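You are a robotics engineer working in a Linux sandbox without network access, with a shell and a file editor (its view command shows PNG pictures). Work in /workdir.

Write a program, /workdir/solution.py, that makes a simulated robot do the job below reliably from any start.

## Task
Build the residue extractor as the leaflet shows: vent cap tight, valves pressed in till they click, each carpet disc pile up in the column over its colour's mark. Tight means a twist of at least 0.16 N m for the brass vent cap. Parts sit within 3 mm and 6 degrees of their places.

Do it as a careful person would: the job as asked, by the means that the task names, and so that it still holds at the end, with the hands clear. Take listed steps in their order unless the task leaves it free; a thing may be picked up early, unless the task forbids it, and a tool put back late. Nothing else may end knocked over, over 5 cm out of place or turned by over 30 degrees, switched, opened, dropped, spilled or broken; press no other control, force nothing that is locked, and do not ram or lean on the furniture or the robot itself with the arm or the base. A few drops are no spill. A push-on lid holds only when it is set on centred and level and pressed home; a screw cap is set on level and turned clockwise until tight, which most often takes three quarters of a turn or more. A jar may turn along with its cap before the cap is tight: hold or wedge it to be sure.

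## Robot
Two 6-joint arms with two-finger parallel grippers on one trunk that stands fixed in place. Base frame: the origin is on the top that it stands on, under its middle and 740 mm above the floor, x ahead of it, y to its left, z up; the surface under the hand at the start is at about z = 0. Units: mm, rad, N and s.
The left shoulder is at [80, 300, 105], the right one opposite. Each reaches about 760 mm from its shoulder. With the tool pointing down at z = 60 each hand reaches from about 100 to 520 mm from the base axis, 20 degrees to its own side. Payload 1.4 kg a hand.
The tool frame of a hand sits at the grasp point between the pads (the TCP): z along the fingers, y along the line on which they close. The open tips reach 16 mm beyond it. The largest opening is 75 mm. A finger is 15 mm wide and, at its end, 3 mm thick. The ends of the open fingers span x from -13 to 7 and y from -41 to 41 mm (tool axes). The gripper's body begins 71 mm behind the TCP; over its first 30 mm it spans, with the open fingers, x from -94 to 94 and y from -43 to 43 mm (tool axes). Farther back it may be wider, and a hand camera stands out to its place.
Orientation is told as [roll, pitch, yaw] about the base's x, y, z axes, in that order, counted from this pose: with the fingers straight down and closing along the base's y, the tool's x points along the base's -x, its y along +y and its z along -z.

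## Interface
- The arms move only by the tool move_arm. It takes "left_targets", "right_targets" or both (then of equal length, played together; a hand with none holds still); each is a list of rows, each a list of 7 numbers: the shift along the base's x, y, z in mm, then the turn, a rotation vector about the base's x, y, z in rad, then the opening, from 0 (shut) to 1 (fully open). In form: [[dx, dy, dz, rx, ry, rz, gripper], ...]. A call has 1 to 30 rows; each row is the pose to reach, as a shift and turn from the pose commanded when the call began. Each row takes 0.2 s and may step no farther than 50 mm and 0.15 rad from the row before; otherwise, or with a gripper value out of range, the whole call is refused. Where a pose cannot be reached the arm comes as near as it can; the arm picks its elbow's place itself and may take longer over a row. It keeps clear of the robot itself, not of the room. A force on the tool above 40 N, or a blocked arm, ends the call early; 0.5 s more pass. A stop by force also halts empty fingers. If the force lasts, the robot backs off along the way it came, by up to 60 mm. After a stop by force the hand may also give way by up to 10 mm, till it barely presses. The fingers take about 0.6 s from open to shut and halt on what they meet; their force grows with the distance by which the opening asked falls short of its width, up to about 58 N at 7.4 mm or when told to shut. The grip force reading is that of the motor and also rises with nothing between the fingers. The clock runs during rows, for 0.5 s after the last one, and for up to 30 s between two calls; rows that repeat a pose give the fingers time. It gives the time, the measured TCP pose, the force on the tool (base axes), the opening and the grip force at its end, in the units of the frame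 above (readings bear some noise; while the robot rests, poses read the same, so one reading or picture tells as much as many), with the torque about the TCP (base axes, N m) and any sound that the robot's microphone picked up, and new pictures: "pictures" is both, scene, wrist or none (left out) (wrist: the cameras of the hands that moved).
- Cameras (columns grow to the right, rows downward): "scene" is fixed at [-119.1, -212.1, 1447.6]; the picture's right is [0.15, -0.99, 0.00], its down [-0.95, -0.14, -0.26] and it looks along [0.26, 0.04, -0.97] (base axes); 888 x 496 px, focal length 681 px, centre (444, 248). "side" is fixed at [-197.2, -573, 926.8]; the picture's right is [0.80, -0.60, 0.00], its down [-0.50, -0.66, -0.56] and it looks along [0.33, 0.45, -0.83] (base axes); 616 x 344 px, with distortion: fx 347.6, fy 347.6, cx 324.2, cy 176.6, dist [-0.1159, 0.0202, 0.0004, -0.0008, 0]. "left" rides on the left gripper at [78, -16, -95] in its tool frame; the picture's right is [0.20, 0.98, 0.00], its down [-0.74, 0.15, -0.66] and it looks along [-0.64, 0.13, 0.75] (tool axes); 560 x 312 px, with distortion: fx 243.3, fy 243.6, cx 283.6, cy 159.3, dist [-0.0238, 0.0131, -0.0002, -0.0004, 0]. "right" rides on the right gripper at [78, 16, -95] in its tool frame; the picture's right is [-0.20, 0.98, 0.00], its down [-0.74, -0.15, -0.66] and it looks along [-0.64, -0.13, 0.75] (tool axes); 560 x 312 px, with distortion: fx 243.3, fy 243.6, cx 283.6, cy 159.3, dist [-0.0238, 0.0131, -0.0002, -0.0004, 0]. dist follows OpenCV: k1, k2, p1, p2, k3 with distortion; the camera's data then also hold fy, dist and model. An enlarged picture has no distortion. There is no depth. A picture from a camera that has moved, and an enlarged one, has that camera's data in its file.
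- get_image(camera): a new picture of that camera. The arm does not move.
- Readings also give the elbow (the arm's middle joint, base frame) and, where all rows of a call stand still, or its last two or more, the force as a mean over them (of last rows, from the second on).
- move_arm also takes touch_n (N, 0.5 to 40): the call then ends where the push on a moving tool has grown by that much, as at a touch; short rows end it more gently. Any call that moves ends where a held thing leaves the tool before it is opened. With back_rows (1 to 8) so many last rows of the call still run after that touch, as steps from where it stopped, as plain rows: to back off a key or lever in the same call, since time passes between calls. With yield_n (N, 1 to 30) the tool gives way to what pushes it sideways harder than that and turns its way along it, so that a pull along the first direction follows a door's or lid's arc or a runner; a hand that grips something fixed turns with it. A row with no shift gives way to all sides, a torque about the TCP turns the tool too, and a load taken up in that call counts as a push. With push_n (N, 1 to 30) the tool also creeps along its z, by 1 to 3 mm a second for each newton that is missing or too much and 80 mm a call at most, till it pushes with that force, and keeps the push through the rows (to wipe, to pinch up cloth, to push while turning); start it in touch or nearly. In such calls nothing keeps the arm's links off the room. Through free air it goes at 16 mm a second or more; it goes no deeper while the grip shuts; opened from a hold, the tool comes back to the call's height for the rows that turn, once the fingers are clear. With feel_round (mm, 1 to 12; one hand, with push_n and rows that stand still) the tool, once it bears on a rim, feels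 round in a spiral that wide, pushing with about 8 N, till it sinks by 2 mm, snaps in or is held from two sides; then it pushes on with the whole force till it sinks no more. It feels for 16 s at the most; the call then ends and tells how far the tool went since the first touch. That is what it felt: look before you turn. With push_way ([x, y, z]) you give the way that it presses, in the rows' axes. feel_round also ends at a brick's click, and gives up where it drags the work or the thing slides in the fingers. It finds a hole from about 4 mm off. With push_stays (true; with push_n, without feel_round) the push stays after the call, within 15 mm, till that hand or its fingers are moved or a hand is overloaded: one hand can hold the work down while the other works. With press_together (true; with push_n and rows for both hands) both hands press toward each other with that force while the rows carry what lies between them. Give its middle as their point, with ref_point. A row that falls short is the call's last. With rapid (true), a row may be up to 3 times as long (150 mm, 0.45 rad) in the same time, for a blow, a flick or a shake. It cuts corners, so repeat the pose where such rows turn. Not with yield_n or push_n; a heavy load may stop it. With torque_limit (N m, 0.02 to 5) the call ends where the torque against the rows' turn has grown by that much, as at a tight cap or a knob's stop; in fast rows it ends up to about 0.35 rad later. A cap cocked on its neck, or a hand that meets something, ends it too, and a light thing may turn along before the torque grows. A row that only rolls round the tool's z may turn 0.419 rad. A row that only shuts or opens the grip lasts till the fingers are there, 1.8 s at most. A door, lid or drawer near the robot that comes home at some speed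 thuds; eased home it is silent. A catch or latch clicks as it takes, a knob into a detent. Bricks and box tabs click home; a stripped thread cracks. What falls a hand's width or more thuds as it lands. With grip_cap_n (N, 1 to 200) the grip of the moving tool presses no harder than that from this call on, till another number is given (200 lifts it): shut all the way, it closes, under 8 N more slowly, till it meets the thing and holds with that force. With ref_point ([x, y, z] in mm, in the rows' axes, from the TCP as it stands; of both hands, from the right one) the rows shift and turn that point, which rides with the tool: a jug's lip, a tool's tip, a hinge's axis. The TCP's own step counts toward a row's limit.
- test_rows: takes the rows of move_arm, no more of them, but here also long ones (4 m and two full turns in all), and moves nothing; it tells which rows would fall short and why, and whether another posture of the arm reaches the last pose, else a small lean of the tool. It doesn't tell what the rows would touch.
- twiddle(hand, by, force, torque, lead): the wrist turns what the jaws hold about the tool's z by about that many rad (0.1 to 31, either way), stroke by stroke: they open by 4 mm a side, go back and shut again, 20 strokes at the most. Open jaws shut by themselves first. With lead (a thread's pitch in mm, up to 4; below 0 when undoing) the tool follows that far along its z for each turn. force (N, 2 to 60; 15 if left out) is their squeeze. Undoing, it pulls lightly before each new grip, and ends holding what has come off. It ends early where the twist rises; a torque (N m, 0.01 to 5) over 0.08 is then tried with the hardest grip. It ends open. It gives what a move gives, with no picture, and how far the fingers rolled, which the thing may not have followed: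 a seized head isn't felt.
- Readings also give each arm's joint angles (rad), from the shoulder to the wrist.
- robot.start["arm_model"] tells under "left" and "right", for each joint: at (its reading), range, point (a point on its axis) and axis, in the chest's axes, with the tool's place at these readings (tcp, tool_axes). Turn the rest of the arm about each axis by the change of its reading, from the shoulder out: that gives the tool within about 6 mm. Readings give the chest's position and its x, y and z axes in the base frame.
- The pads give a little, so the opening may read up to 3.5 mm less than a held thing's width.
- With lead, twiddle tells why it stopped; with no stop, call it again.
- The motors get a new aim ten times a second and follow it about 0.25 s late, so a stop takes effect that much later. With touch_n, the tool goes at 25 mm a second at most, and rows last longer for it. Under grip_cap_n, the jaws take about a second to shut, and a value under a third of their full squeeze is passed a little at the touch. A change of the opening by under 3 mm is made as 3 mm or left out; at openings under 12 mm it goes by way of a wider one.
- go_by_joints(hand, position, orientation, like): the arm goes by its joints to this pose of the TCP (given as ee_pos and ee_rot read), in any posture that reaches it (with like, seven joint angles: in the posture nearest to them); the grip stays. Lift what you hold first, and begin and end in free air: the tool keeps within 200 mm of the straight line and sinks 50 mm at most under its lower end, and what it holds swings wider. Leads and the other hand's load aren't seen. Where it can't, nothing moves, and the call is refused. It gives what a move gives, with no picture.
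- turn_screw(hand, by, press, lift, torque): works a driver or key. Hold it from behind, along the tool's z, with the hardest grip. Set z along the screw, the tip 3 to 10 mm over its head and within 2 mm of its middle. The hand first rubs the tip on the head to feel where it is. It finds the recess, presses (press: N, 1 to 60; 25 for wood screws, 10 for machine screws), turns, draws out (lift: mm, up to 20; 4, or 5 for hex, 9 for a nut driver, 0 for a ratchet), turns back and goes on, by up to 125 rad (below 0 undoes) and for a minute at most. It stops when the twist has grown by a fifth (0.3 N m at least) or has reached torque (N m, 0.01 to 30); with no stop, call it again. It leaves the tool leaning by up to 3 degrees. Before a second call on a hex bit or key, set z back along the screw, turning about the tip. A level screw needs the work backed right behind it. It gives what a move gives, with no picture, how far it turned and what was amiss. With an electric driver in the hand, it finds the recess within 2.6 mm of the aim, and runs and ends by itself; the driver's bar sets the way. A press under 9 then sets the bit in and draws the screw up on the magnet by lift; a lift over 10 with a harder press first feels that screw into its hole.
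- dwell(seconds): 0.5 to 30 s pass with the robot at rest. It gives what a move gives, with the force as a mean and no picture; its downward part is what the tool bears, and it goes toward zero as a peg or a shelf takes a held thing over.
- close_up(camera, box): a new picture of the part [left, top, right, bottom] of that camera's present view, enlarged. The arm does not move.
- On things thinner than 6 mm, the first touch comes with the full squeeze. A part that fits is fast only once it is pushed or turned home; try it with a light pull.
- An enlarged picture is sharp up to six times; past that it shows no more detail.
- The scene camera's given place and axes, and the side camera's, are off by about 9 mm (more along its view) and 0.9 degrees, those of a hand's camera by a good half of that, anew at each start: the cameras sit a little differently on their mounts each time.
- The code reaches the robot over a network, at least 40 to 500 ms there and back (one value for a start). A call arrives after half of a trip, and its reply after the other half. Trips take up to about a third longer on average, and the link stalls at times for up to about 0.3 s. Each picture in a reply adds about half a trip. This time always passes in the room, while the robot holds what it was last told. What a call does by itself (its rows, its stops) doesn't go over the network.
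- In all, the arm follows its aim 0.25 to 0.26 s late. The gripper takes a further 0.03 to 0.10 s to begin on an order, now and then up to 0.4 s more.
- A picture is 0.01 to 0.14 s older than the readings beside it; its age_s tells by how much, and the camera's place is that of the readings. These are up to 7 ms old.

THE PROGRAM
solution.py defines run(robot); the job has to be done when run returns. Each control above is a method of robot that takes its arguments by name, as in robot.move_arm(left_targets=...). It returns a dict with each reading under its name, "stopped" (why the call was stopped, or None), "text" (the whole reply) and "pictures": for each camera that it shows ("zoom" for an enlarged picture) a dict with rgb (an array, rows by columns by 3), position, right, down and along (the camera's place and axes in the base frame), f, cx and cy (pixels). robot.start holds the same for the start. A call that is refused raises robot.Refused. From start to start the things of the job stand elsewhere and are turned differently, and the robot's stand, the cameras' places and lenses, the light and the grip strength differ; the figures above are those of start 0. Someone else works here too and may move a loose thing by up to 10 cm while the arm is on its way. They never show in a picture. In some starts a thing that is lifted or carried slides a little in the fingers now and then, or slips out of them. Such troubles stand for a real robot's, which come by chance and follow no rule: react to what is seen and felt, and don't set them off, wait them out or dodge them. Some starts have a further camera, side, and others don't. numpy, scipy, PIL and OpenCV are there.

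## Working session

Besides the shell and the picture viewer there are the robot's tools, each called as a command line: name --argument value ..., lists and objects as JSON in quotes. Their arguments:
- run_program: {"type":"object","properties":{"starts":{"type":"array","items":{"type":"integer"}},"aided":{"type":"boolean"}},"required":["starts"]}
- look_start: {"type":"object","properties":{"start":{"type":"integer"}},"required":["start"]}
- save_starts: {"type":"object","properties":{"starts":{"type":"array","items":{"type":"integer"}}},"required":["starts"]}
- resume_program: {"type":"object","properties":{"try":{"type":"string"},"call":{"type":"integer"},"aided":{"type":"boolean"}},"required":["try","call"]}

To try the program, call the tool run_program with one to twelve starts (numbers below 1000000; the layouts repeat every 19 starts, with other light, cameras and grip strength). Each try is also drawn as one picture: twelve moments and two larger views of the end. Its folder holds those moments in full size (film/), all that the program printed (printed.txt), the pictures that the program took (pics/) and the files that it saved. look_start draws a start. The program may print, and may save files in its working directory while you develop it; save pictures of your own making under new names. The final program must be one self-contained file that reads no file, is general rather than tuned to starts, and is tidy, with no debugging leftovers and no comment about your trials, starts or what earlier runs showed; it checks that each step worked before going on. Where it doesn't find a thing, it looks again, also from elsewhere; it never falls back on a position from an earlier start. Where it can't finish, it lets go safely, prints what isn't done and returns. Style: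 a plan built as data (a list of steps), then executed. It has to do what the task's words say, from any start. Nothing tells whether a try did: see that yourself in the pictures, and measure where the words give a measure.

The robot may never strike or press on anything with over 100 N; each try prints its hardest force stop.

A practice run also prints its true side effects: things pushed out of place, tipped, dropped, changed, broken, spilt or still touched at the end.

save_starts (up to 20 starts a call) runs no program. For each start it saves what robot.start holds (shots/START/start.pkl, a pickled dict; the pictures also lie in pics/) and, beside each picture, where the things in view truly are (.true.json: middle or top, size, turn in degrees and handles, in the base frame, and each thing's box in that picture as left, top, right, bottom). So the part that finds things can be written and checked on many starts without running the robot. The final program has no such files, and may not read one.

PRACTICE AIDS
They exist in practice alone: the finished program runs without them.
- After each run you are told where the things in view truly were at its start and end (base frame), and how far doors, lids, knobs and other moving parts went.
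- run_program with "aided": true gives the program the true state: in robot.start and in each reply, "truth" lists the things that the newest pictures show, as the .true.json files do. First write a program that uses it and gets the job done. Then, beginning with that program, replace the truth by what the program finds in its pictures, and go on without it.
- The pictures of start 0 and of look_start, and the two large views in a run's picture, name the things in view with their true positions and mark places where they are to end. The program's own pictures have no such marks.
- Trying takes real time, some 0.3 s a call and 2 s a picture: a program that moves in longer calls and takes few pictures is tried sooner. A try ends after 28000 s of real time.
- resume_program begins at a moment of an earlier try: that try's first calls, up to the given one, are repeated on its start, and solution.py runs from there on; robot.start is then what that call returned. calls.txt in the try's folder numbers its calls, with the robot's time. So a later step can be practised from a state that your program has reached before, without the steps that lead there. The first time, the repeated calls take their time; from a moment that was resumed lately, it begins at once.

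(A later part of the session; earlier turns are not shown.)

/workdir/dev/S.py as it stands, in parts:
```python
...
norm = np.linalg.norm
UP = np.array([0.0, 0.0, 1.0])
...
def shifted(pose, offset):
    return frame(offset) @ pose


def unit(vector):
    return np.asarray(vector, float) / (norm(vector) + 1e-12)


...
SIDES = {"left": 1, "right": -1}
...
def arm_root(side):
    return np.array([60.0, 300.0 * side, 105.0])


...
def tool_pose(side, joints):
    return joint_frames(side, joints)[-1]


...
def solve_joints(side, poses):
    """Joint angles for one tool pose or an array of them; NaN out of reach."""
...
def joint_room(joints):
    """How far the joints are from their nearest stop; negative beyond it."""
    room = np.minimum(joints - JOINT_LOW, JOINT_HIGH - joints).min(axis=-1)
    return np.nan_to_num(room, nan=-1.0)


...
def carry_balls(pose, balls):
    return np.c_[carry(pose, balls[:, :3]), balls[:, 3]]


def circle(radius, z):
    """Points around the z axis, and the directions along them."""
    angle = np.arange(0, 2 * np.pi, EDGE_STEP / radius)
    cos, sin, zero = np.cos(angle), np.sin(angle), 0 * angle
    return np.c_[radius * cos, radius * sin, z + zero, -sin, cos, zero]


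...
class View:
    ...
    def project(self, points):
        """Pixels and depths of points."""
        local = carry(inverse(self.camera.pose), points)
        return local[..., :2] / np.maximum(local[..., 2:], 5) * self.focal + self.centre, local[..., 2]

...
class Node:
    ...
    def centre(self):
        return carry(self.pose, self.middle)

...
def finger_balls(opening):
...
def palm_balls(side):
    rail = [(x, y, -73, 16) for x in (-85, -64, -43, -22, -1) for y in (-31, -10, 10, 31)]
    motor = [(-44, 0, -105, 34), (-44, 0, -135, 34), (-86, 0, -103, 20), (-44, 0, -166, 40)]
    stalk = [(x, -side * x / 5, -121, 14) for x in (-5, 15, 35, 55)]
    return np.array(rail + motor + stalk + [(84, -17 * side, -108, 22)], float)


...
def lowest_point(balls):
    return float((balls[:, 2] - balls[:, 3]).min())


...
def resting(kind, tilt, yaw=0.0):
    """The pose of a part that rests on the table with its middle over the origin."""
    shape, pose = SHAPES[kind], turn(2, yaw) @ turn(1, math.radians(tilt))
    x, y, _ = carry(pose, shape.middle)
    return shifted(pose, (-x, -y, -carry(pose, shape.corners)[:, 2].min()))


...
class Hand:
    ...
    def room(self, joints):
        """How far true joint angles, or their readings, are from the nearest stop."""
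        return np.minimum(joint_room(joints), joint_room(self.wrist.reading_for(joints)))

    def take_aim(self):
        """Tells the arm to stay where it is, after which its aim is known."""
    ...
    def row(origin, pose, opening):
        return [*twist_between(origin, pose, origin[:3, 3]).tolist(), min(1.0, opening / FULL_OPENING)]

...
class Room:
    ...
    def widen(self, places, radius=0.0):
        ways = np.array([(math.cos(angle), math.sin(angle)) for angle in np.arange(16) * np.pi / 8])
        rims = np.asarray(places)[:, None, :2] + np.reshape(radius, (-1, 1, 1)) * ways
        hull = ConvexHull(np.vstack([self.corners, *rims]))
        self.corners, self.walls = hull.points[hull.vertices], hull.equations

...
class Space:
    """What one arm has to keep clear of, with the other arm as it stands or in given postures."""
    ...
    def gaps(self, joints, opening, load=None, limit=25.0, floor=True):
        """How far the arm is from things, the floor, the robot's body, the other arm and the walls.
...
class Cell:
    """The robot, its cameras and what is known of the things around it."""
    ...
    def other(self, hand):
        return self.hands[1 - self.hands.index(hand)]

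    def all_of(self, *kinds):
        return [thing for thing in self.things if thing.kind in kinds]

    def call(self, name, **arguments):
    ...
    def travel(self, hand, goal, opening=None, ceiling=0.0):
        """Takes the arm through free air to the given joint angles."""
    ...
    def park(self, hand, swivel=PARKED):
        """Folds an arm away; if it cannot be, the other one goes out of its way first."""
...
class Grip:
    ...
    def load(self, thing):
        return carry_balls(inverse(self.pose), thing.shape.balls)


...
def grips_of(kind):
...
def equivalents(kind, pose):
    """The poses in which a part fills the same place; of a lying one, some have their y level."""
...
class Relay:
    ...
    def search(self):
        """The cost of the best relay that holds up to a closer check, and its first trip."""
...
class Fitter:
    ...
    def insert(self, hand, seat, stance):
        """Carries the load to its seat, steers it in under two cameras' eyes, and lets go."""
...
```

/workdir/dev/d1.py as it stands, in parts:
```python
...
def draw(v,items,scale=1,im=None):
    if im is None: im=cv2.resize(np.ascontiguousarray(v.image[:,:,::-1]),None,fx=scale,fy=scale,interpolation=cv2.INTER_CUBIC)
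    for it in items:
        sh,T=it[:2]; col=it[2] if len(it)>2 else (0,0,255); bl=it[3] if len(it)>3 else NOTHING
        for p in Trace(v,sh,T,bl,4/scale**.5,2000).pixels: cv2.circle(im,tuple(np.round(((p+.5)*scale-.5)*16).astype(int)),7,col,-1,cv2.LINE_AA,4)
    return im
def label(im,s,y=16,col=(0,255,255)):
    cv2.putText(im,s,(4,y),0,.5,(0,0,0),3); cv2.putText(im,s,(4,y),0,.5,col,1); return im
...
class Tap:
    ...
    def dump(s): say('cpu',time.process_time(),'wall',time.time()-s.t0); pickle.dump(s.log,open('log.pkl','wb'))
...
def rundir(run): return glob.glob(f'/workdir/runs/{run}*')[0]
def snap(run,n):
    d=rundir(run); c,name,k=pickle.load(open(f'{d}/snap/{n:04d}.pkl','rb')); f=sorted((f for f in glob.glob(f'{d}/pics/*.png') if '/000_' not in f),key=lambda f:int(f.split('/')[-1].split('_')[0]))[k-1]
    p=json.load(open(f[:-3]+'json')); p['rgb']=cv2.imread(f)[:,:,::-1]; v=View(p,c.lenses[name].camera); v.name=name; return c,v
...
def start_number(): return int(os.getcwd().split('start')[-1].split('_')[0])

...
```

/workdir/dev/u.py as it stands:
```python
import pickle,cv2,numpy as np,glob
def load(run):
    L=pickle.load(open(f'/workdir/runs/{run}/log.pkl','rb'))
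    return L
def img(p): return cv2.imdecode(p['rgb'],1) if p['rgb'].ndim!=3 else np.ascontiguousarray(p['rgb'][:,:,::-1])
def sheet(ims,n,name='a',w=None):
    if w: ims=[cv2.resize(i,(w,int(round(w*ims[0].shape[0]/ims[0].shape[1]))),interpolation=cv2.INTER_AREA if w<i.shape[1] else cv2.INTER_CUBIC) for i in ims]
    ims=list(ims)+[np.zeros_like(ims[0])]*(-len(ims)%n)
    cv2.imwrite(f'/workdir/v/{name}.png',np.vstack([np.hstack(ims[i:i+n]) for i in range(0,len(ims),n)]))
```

```bash
cd /workdir/dev; cat > t113.py <<'E'
import pickle,collections,re,sys,glob
L=pickle.load(open(glob.glob(f'../runs/{sys.argv[1]}*')[0]+'/log.pkl','rb'))
c=collections.Counter()
for i in range(int(sys.argv[2]),min(len(L),int(sys.argv[3]))):
    m,k,r=L[i]
    if m=='test_rows':
        t=r['text']; w=re.search(r'\(row (\d+): ([^;]*);',t)
        c[(list(k)[0],('lead ' if int(w[1])<12 else '')+w[2] if w else t[:40])]+=1
for k in c.items(): print(k)
E
python t113.py 030_start283 887 1142; echo; python t113.py 030_start270 617 767; echo; python t113.py 030_start282 1500 2400; grep -n "red disc" ../runs/030_start282/out.txt | head -2; grep -E "PICK|TROUBLE|=====" ../runs/030_start282/out.txt | tail -32 | cut -c1-150
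```

```text
(('right_targets', 'lead the arm would meet the other arm'), 43)
(('left_targets', 'every row is in reach'), 12)
(('right_targets', "lead the arm would meet the robot's body"), 130)
(('right_targets', 'every row is in reach'), 25)

(('right_targets', 'every row is in reach'), 105)
(('left_targets', 'every row is in reach'), 5)

(('right_targets', 'lead the arm would meet the other arm'), 115)
(('right_targets', "the arm would meet the robot's body"), 258)
(('right_targets', 'every row is in reach'), 12)
(('left_targets', 'lead the arm would meet the other arm'), 1)
(('right_targets', 'lead joint 6 at its end (1 is at the shoulder)'), 17)
(('left_targets', 'every row is in reach'), 5)
(('left_targets', "lead the arm would meet the robot's body"), 1)
1234:[1039 1417s] ===== put the red disc into its column cpu 170.29
1241:[1104 1445s] ===== put the red disc into its column cpu 179.85
[770 1080s]   PICK right column@[365,1,33] final lean 32 h 60.50 cost 0.00 0.00
[808 1131s] ===== put column 2 into its valve cpu 139.96
[808 1131s]   PICK right column@[220,-26,33] final lean 32 h 60.50 cost 0.00 0.23
[845 1183s] ===== put column 3 into its valve cpu 143.96
[847 1183s]   PICK right column@[126,-30,33] final lean 48 h 60.50 cost 0.02 0.33
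[882 1231s] ===== put column 4 into its valve cpu 147.99
[910 1231s]   PICK right column@[172,-115,33] final lean 40 h 60.50 cost 0.08 0.67
[940 1277s] ===== put the blue disc into its column cpu 154.07
[942 1277s]   PICK right disc@[367,-308,6] final lean 32 h 10 cost 0.75 2.65
[997 1358s] ===== put the yellow disc into its column cpu 166.15
[997 1358s]   PICK right disc@[421,-568,6] final lean 24 h 10 cost 0.00 1.95
[1039 1417s] ===== put the red disc into its column cpu 170.29
[1096 1417s]   PICK right disc@[123,-378,6] final lean 40 h 10 cost 0.66 3.07
[1104 1445s]   TROUBLE there is no room for the fingers at the disc
[1104 1445s] ===== put the red disc into its column cpu 179.85
[1222 1464s]   PICK right disc@[123,-378,6] final lean 40 h 10 cost 3.62 3.07
[1230 1499s]   TROUBLE the right arm did not get where it was sent
[1230 1499s] ===== put the red disc into its column cpu 190.50
[1491 1733s]   PICK right disc@[123,-378,6] final lean 40 h 10 cost 6.26 3.08
[1499 1760s]   TROUBLE there is no room for the fingers at the disc
[1499 1760s] ===== put the red disc into its column cpu 218.69
[1650 1778s]   PICK right disc@[123,-378,6] final lean 40 h 10 cost 9.16 3.07
[1658 1816s]   TROUBLE the right arm did not get where it was sent
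[1658 1816s] ===== put the red disc into its column cpu 229.04
[1932 2064s]   PICK right disc@[123,-378,6] final lean 40 h 10 cost 11.87 3.07
[1938 2093s]   TROUBLE the right arm did not get where it was sent
[1938 2093s] ===== put the red disc into its column cpu 258.19
[2210 2264s]   PICK right disc@[123,-378,6] final lean 40 h 10 cost 14.57 3.07
[2214 2297s]   TROUBLE the right arm was stopped: stopped in row 16 (right hand): the arm was blocked (arm near the robot's body); the commanded pose 
[2214 2297s] ===== put the red disc into its column cpu 286.87
[2340 2520s]   PICK right disc@[165,-579,6] final lean 24 h 10 cost 0.00 1.98
[2375 2566s] ===== END cpu 308.86
```

```bash
cd /workdir/src; cat p10_scout.py
```

```text
# ----------------------------------------------------------- finding the things

STOCK = {"base": 1, "leaflet": 1, "rack": 1, "lid": 1, "plate": 1, "strip": 1,
         "cap": 1, "valve": 4, "column": 4, "disc": 4, "vial": 4}
SURE_MERIT = 0.48


def around(point):
    """Points over a place, which a camera has to see to look at it."""
    return point + np.array([(0, 0, 25), (14, 0, 10), (-14, 0, 10), (0, 14, 10), (0, -14, 10)])


@dataclass
class Sighting:
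    """A resting pose with its sigmas, and the fit that began there (seen: in the camera's frame)."""
    merit: float
    kind: str
    start: np.ndarray
    sigmas: list
    camera: Node
    seen: np.ndarray
    fit: Fit

    @property
    def pose(self):
        return self.camera.pose @ self.seen


class Scout:
    """Searches the table, first with the fixed cameras and then with those of the hands."""

    def __init__(self, cell):
        self.cell, self.leads, self.lost, self.looks = cell, [], [], np.zeros(len(SPOTS))
        self.unsettled = True

    def missing(self, small=None):
        return [kind for kind, count in STOCK.items()
                if sum(not thing.suspect for thing in self.cell.all_of(kind)) < count
                and small in (None, kind in RESTING_TILTS)]

    def is_taken(self, shape, pose):
        """Whether a shape at this pose would stand inside something else."""
        balls = carry_balls(pose, shape.balls)
        balls[:, :3] = (balls[:, :3] + carry(pose, shape.middle)) / 2
        return Solids.join([STAND] + [thing.solids for thing in self.cell.things]).clearance(balls) < -1.5

    def footing(self, kind, pose, eye):
        """A resting pose, raised onto any flat thing that lies under it, and its sigmas."""
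        shape = SHAPES[kind]
        if kind not in RESTING_TILTS:
            return pose, [5, 5, 0.15, 0.002, 0.002, 0.05]
        centre = carry(pose, shape.middle)
        flats = Solids.join([thing.solids for thing in self.cell.all_of("plate", "strip", "foot")])
        probe = np.array([[*centre[:2], 1.0, 0]])
        if flats.clearance(probe + [0, 0, 3, 0]) < 0:
            pose = shifted(pose, (eye - centre) * SLAB / (eye - centre)[2])
        if flats.clearance(probe) < (14 if abs(pose[2, 2]) > 0.9 else shape.radius):
            return pose, [4, 4, 3.5, 0.22, 0.22, 0.15]
        return pose, [4, 4, 0.25, 0.015, 0.015, 0.1]

    def sightings(self, view, kinds, spots):
        """What shows of these kinds of things near the spots."""
        blockers, found = self.cell.blockers(view, slack=10.0), []
        pixels, depths = view.project(spots + UP * 15)
        spots = spots[view.inside(pixels, -10) & (depths > 50) & (depths < view.focal / 0.3)]
        clear = spots[~blockers.hide(spots + UP * 24, view.eye)]
        for kind in kinds if len(clear) else ():
            shape, tried = SHAPES[kind], []
            near = busy_spots(view, clear, kind) if kind in RESTING_TILTS else spots
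            for pose in likely_poses(view, kind, near) if len(near) else ():
                pose, sigmas = self.footing(kind, pose, view.eye)
                if (len(tried) >= 12 or any(np.abs(carry(pose - past, np.eye(3) * 20)).max() < 4 for past in tried)
                        or self.is_taken(shape, pose) or not has_its_colours(view, shape, pose, blockers)):
                    continue
                tried.append(pose)
                prior = np.diag(np.square(np.add(sigmas, [0, 0, 0.04 * shape.radius, 0.01, 0.01, 0])))
                fit = fit_shape(view, shape, pose, prior, blockers, 1 if kind in RESTING_TILTS else 3)
                whole = Trace(view, shape, fit.pose, NOTHING, cropped=False)
                merit = fit.merit * min(1.0, 0.3 + fit.count / max(len(whole), 40))
                if merit > 0.33 and has_its_colours(view, shape, fit.pose, blockers):
                    seen = inverse(view.camera.pose) @ fit.pose
                    found.append(Sighting(merit, kind, pose, sigmas, view.camera, seen, fit))
        return found

    def adopt(self, sightings, least=SURE_MERIT):
        """Takes the best sightings for what is missing, and keeps the weaker ones as leads."""
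        cell, adopted = self.cell, []
        for sighting in sorted(sightings, key=lambda s: (s.kind in ("strip", "vial"), -s.merit)):
            kind, shape = sighting.kind, SHAPES[sighting.kind]
            if self.is_taken(shape, sighting.pose) or self.is_taken(shape, sighting.start):
                continue
            if sighting.merit < least or kind not in self.missing():
                self.leads.append((sighting.merit, kind, carry(sighting.pose, shape.middle)))
                continue
            sigmas = [30, 30, *sighting.sigmas[2:]]
            thing = next((thing for thing in self.lost if thing.kind == kind), None)
            if thing:
                self.lost.remove(thing)
                thing.put(sighting.start, sigmas)
            else:
                thing = Thing(cell.filter, kind, sighting.start, sigmas)
            fit = replace(sighting.fit, twist=twist_between(thing.pose, sighting.pose, thing.centre))
            cell.filter.absorb(thing, sighting.camera, shape, fit)
            thing.sights = [sighting.camera.pose[:3, 3] - thing.centre]
            cell.things.append(thing)
            adopted.append(thing)
            if len(cell.all_of(kind)) > STOCK[kind]:
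                cell.things.remove(next(other for other in cell.all_of(kind) if other.suspect))
        return adopted

    def forget(self, thing):
        """Gives up where a thing was thought to be; the search for it begins there."""
        self.cell.things.remove(thing)
        self.lost.append(thing)
        thing.misses, thing.visits, thing.pile, self.unsettled = 0, 0, None, True
        self.looks[norm(SPOTS[:, :2] - thing.centre[:2], axis=1) < 130] = 0

    def doubt(self, point, reach):
        """Marks the loose things around a mishap for another look."""
        self.unsettled = True
        for thing in self.cell.all_of(*HOLDS):
            if not thing.parent and norm(thing.points[:, :2] - point[:2], axis=1).min() < reach:
                thing.sights, thing.visits = thing.sights[-1:], 0

    def overview(self, view):
        """Looks for the large things in a view, and for how far the bare table goes."""
        cell = self.cell
        cell.take_bearings(view)
        self.adopt(self.sightings(view, self.missing(small=False), SPOTS), 0.42)
        if np.trace(cell.filter.relation(cell.things[0], view.camera, view.eye)[1][3:, 3:]) < 0.025 ** 2:
            cell.room.widen(bare_table(view, cell.blockers(view, slack=15.0)))

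    def sweep(self, name, wanted=True):
        """Searches the wanted spots that a camera has in sight, tile by tile."""
        cell, view = self.cell, self.cell.picture(name)
        self.overview(view)
        kinds, found = self.missing(small=True), []
        pixels, depths = view.project(SPOTS + UP * 20)
        todo = np.flatnonzero(wanted & view.inside(pixels, 8) & (depths > 60) & (depths < view.focal / 0.3))
        todo = todo[~cell.blockers(view, slack=20.0).hide(SPOTS[todo] + UP * 24, view.eye)]
        while kinds and len(todo):
            first = todo[np.argmin(pixels[todo] @ [0.3, 1])]
            scale = view.focal / depths[first]
            tile = view.size / np.clip(1.5 / scale, 1, 5)
            margin = min(36 * scale, tile[1] / 4)
            band = todo[np.abs(pixels[todo, 1] - pixels[first, 1] - tile[1] / 2 + margin) <= tile[1] / 2 - margin + 1]
            corner = np.array([max(pixels[band, 0].min(), pixels[first, 0] - tile[0] + 2 * margin), pixels[first, 1]])
            corner = np.clip(corner - margin, 0, view.size - tile)
            inner = (np.clip(np.abs(pixels[todo] - corner - tile / 2) - tile / 2 + margin - 1, 0, None) == 0)
            inner |= np.abs(pixels[todo] - view.size / 2) > view.size / 2 - margin
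            done = (inner & (np.abs(pixels[todo] - corner - tile / 2) < tile / 2)).all(1) | (todo == first)
            found += self.sightings(cell.picture(name, np.r_[corner, corner + tile]), kinds, SPOTS[todo[done]])
            self.looks[todo[done]] += 1
            todo = todo[~done]
        self.adopt(found)

    def confirm(self, name, thing, least=0.42):
        """Checks a thing in an enlarged picture; if it isn't there, searches the place afresh."""
        cell = self.cell
        view = cell.zoom(name, thing.points, 14)
        seen = cell.observe(view, thing, least if thing.kind in HOLDS else 0.0)
        if seen and (not thing.small or has_its_colours(view, thing.shape, thing.pose, cell.blockers(view, [thing]))):
            self.note_pile(view, thing)
            cell.room.widen([thing.centre], 35 if thing.small else 0)
            return
        if thing.small and cell.share_in_sight(view, thing) < 0.55:
            return
        thing.misses += 1
        if thing.kind in HOLDS or thing.misses > 1:
            self.forget(thing)
            if thing.small:
                self.examine(name, thing.centre)
            else:
                self.overview(cell.picture(name))

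    def examine(self, name, point, reach=35.0):
        """Takes a close look at one place for any small part that is missing."""
        view = self.cell.zoom(name, np.array([point * [1, 1, 0], point * [1, 1, 0] + UP * 50]), reach)
        spots = SPOTS[norm(SPOTS[:, :2] - point[:2], axis=1) < reach]
        for thing in self.adopt(self.sightings(view, self.missing(small=True), spots), 0.42):
            self.note_pile(view, thing)
        self.leads = [lead for lead in self.leads if norm(lead[2][:2] - point[:2]) > 25]

    def note_pile(self, view, thing):
        if thing.kind == "disc":
            top, flank, _ = patch_colours(view, thing.shape, thing.pose, self.cell.blockers(view, [thing]))
            thing.pile = next((pile for pile in (top, thing.pile, flank) if pile is not None), None)

    def inspect(self, hand):
        """Checks whatever is still in doubt and lies in good sight of a hand's camera."""
        cell, view = self.cell, self.cell.picture(hand.name)
        cell.find_fingers(hand, view)
        if not cell.take_bearings(view):
            return
        for thing in sorted(cell.things, key=lambda thing: norm(thing.centre - view.eye)):
            sight = view.eye - thing.centre
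            news = all(angle_between(sight, past) > 0.3 or norm(past) > 560 for past in thing.sights)
            if (news and not thing.confirmed and thing.kind != "foot" and norm(sight) < min(520, 1.8 * sight[2])
                    and cell.share_in_sight(view, thing) > 0.85):
                self.confirm(hand.name, thing)

    def recheck(self, hand, thing):
        """Looks whether a part that a hand hovers over, and its neighbours, are still in place."""
        cell, view, place = self.cell, self.cell.picture(hand.name), thing.centre
        seen = cell.take_bearings(view)
        self.confirm(hand.name, thing, SURE_MERIT)
        for other in cell.all_of(*HOLDS):
            if (other not in (thing, *seen) and not other.parent and norm(other.centre - place) < 170
                    and cell.share_in_sight(view, other) > 0.9 and not cell.observe(view, other)):
                self.confirm(hand.name, other)
        if thing not in cell.things:
            self.sweep(hand.name, norm(SPOTS - place, axis=1) < 130)

    def read_marks(self):
        """The names of the colours that are marked on the base, station by station."""
        cell, sights = self.cell, []
        for _ in range(4):
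            base = cell.all_of("base")[0]
            marks = carry(base.pose, [(x, -53, DECK) for x in STATIONS])
            hand = self.visit(marks.mean(0), sights)
            view = cell.zoom(hand.name if hand else "scene", marks, 30)
            cell.observe(view, base)
            colours = patch_colours(view, base.shape, base.pose, cell.blockers(view, [base]))[:4]
            names = name_piles(colours)
            if sum(colour is not None and tint_of(colour) == name for colour, name in zip(colours, names)) >= 3:
                return names
            sights.append(view.eye - marks.mean(0))
        raise Trouble("the colour marks could not be read")

    def visit(self, point, sights=()):
        """Brings the nearer hand that can see a point from a new side to it, and returns that hand."""
        def preference(joints, ways):
            return from_above(joints, ways) + sum(3.0 * (ways @ unit(sight) > 0.92) for sight in sights)

        for hand in sorted(self.cell.hands, key=lambda hand: norm(arm_root(hand.side) - point)):
            self.cell.park(self.cell.other(hand))
            if self.cell.face(hand, around(point), preference):
                self.inspect(hand)
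                return hand
        return None

    def survey(self):
        """Finds all the things, and calibrates the arms and cameras by looking at them."""
        cell = self.cell
        for name in cell.fixed:
            self.overview(cell.lenses[name])
        for swivels in ((0.9, 1.3), (-0.3, -0.25)):
            if self.missing():
                for hand, swivel in zip(cell.hands, swivels):
                    cell.park(hand, swivel)
                self.sweep("scene", self.looks == 0)
        for hand, swivel in itertools.product(cell.hands, (0, -0.7, 0.3)):
            if {"base", "leaflet"} & set(self.missing()):
                cell.park(cell.other(hand))
                cell.travel(hand, np.array([hand.side * swivel, -0.55, 1.75, 1.45, 0, 0]), ceiling=PARTS_HEIGHT)
                self.overview(cell.picture(hand.name))
        if "base" in self.missing():
            raise Trouble("the extractor's base was not found")
        middle = cell.all_of("base")[0].centre
        for hand in cell.hands:
            cell.park(cell.other(hand))
            for roll in (0.0, -0.9, 0.9):
                if cell.face(hand, around(middle),
                             lambda joints, ways: from_above(joints, ways) + np.abs(joints[:, 5] - roll)):
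                    self.inspect(hand)
            cell.find_fingers(hand, cell.zoom(hand.name, carry(hand.pose, [[0, 45, 15], [0, -45, 15], [0, 0, -20]])))
        self.complete()

    def wanted(self):
        return set(self.missing()) & {"base", *HOLDS}

    def complete(self, rounds=20):
        """Goes on looking till every part is found and confirmed."""
        cell, visits = self.cell, []
        if self.lost and self.wanted():
            for hand in cell.hands:
                cell.park(hand)
            self.sweep("scene")
        for _ in range(rounds):
            wanted, unsure = self.wanted(), [thing for thing in cell.all_of(*HOLDS) if not thing.confirmed]
            places = [(thing.centre, thing.sights) for thing in unsure]
            places += [(point, []) for _, kind, point in sorted(self.leads, key=lambda lead: -lead[0])
                       if kind in wanted][:1]
            places += [(thing.centre, []) for thing in self.lost if thing.kind in wanted]
            places = [place for place in places if sum(norm(place[0] - past) < 30 for past, _ in visits) < 2]
            if not places and not wanted:
                break
            point, sights = places[0] if places else (self.least_searched(), [])
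            hand = self.visit(point, sights + [sight for past, sight in visits if norm(past - point) < 30])
            visits.append((point, hand.camera.pose[:3, 3] - point if hand else UP))
            for thing in unsure:
                thing.visits += norm(thing.centre - point) < 15
            if hand:
                self.search_around(hand, point)
            self.leads = [lead for lead in self.leads if norm(lead[2] - point) > 30]
            self.looks[norm(SPOTS - point, axis=1) < 100] += 0.5
        else:
            for thing in cell.things:
                thing.visits = -math.inf if thing.suspect else thing.visits
        self.unsettled = False

    def search_around(self, hand, point):
        """Searches what a hand's camera sees of the table around a point, a lead there first."""
        for _, kind, lead in self.leads:
            if kind in self.missing(small=True) and norm(lead - point) < 60:
                self.examine(hand.name, lead)
                break
        if self.wanted():
            self.sweep(hand.name, norm(SPOTS - point, axis=1) < 260)

    def least_searched(self):
        """The place among the known things around which the least has been searched."""
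        known = np.array([thing.centre for thing in self.cell.all_of("base", *HOLDS) + self.lost])
        apart = norm(SPOTS[:, None, :2] - known[:, :2], axis=2).min(1)
        free = Solids.join([STAND] + [thing.solids for thing in self.cell.all_of("base", "leaflet")])
        worth = 0.15 ** self.looks * np.exp(-(apart / 170) ** 2) * (free.heights(SPOTS + UP * 5).max(0).min(0) > 5)
        near = norm(SPOTS[::3, None] - SPOTS, axis=2) < 70
        return SPOTS[::3][np.argmax(worth[::3] * (near @ worth))] + UP * 15
```

```bash
cd /workdir/dev; cat > t114.py <<'E'
from d1 import *
import sys
ims=[]
for a in sys.argv[1:]:
    if 'start' in a: run=a; continue
    c,v=snap(run,int(a))
    it=[(t.shape,t.pose,(0,0,255)) for t in c.things if norm(t.centre-v.eye)<700]
    im=draw(v,it,640/v.size[0]*1.25)
    for s in SIDES.values():
        for r,z in ((38,2),(38,50),(50,60),(50,145)):
            P=np.array([arm_root(s)*[1,1,0]+[r*np.cos(a),r*np.sin(a),z] for a in np.arange(0,6.28,.1)]); px,d=v.project(P)
            for p,dd in zip(px,d):
                if dd>30 and np.abs(p).max()<3000: cv2.circle(im,tuple(((p+.5)*800/v.size[0]).astype(int)),1,(0,255,0),-1)
    ims.append(label(im,f'{run} {a}'))
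sheet(ims,2)
E
ls ../runs/030_start282/snap | awk -F. '$1>1096 && $1<1240' | tr '\n' ' '; python t114.py 030_start270 654 030_start282 1666 1673 1103
```

```text
1102.pkl 1103.pkl 1112.pkl 1113.pkl 1238.pkl 
```

View /workdir/v/a.png

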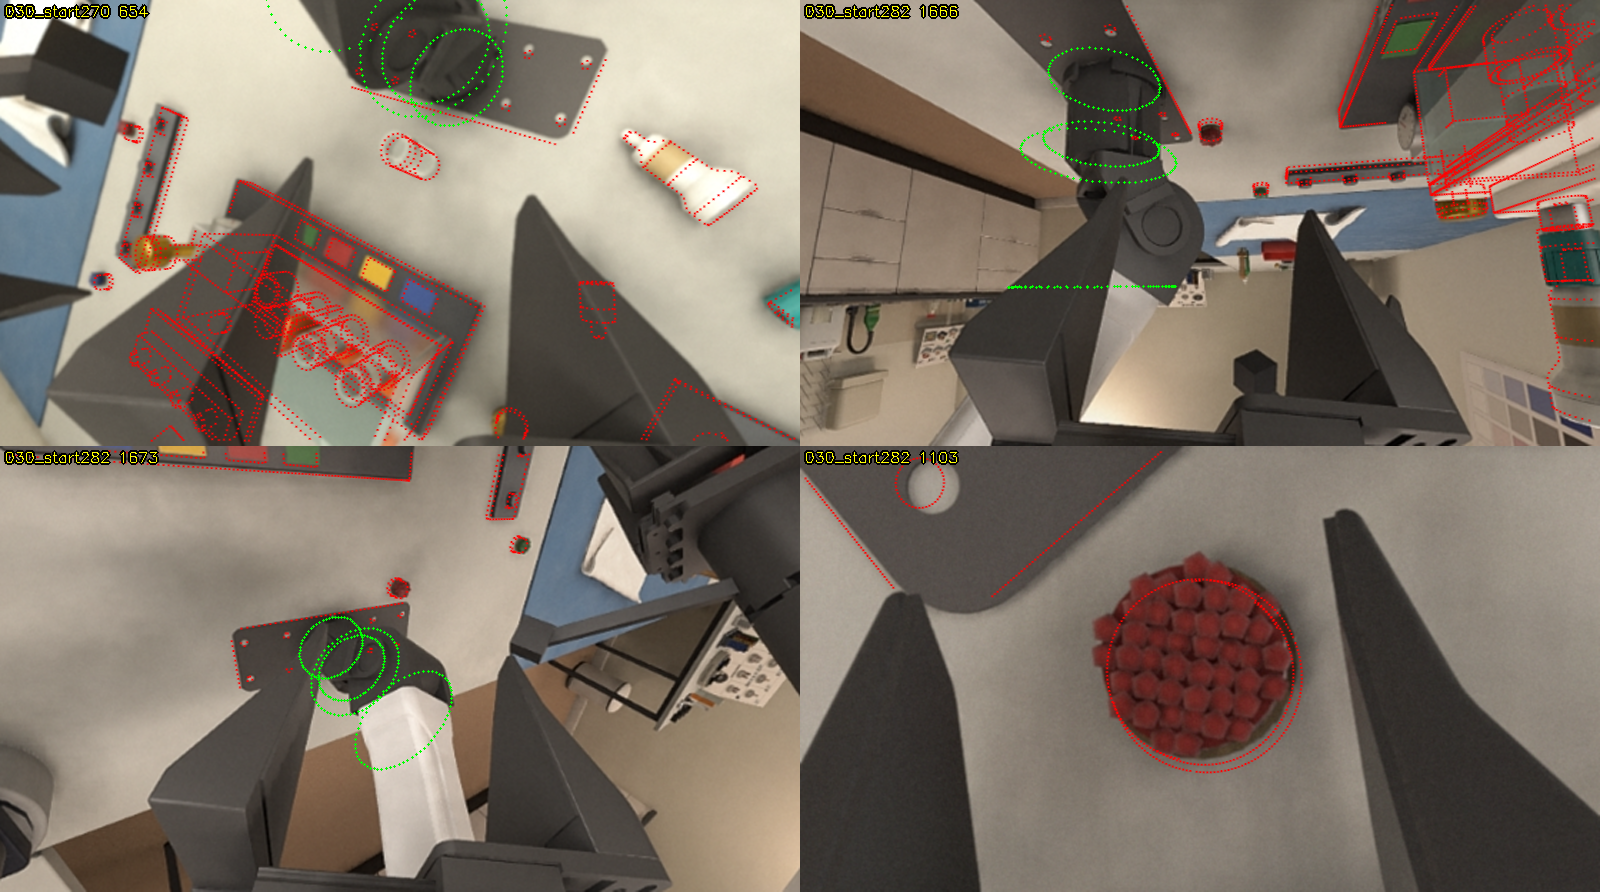

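```bash
cd /workdir/dev; cat > x20.py <<'E'
from d1 import *
import d1,re
def cases():
    out=[]
    for run,cp,k in (('030_start270',639,'vial'),('030_start282',1039,'disc'),('030_start280',1161,'valve'),('030_start283',932,'valve')):
        c=pickle.load(open(f'{rundir(run)}/cp/{cp:04d}.pkl','rb')).cell
        t=min((t for t in c.all_of(k) if not t.parent),key=lambda t:t.centre[0]); out.append((k,t.pose))
    return out
def away(p):
    B=np.array([(60,y*s,0) for s in(1,-1) for y in range(228,373,8)]+[(0,0,0)],float); v=(p-B)*[1,1,0]; return unit(v[norm(v,axis=1).argmin()])
class Fake: pass
def candidates(side,kind,pose,rng):
    G=grips_of(kind); P=equivalents(kind,pose); T=P@np.array([g.pose for g in G])[:,None]; J=solve_joints(side,T)
    for g,p in rng.permutation(np.argwhere(joint_room(J)>0.04)):
        t=T[g,p]; B=np.vstack([finger_balls(round(G[g].width+8)),palm_balls(side)])
        if lowest_point(carry_balls(t,B))>0.5: yield t,G[g].width+8,(int(g),int(p))
def probe(h,sp,t,op):
    d=away(t[:3,3])
    for u in (d,unit(d+UP*.7),unit(d*[.3,.3,0]+[1,0,0]),UP):
        ss=np.r_[72,60,50,42,np.arange(36,-16,-3)]; Q=solve_joints(h.side,np.array([shifted(t,u*s) for s in ss]))
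        ok=joint_room(Q)>0.005; n=int(np.argmin(np.r_[ok,False]))
        if n>=17 and sp.gaps(Q[0],op)[2]>10: break
    else: return None
    Q=Q[:n]; ss=ss[:n]
    q0=Q[0]; aloft=np.r_[np.clip(q0[0],-.9,.9),0,1.3,1.0,0,q0[5]]
    lead=[*np.linspace(h.aim,aloft,4)[1:],*np.linspace(aloft,q0,7)[1:-1]]
    o=tool_pose(h.side,h.aim); rows=[h.row(o,tool_pose(h.side,q),op) for q in lead+list(Q)]
    try: text=h.cell.call('test_rows',**{h.name+'_targets':rows})['text']
    except Trouble as e: text=str(e)
    return dict(side=h.side,op=op,Q=Q,ss=ss,lead=len(lead),text=text,other=h.cell.other(h).joints)
def go(robot):
    tap=Tap(robot); n=start_number()%19; rng=np.random.default_rng(n); c=Cell(tap); c.room.widen([(300,0,0)],900); out=[]
    for h in c.hands: c.park(h,1.2)
    h=c.hands[1 if n!=4 else 0]; c.travel(h,np.array([0,0,1.3,1.0,0,0.])); h.take_aim(); sp=Space(c,h); t0=time.time(); C=cases()
    def gen():
        if n<4:
            for x in candidates(h.side,*C[n],rng): yield (n,*x)
        if n==4:
            for i in (0,2,3,1):
                for x in itertools.islice(candidates(h.side,*C[i],rng),220): yield (i,*x)
        while True:
            p=np.array([rng.uniform(0,190),rng.uniform(-480,60),0.]); k=rng.choice(['vial','disc','valve','column'])
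            if norm(p-[0,0,0])<70 or abs(p[0]-60)<50 and abs(p[1]+300)<115: continue
            for x in itertools.islice(candidates(h.side,k,shifted(resting(k,90 if k=='valve' else 0,rng.uniform(0,6.3)),p),rng),4):
                yield (-1,x[0],rng.choice([x[1],x[1],0.,70.]),x[2])
    for case,t,op,idx in gen():
        if time.time()-t0>480 or len(out)>1500: break
        g=sp.gaps(solve_joints(h.side,t),op)[2]
        if g<-32 or (case<0 and g>24): continue
        r=probe(h,sp,t,op)
        if r: out.append(dict(r,case=case,idx=idx,t=t))
    pickle.dump(out,open('probe.pkl','wb')); print(len(out),'probes')
E
cat > ../solution.py <<'E'
import sys; sys.path.insert(0,'/workdir/dev')
import x20
def run(robot): x20.go(robot)
E
python - <<'E'
import sys; sys.path.insert(0,'/workdir/dev')
from x20 import *
rng=np.random.default_rng(0)
for k,p in cases(): print(k,p[:3,3],[len(list(candidates(s,k,p,rng))) for s in (-1,1)])
E
```

```text
vial [ 131.93 -295.12    0.2 ] [966, 130]
disc [ 123.17 -378.26   -0.02] [809, 8]
valve [ 147.57 -224.93   10.01] [132, 18]
valve [  40.92 -143.3     9.73] [70, 40]
```

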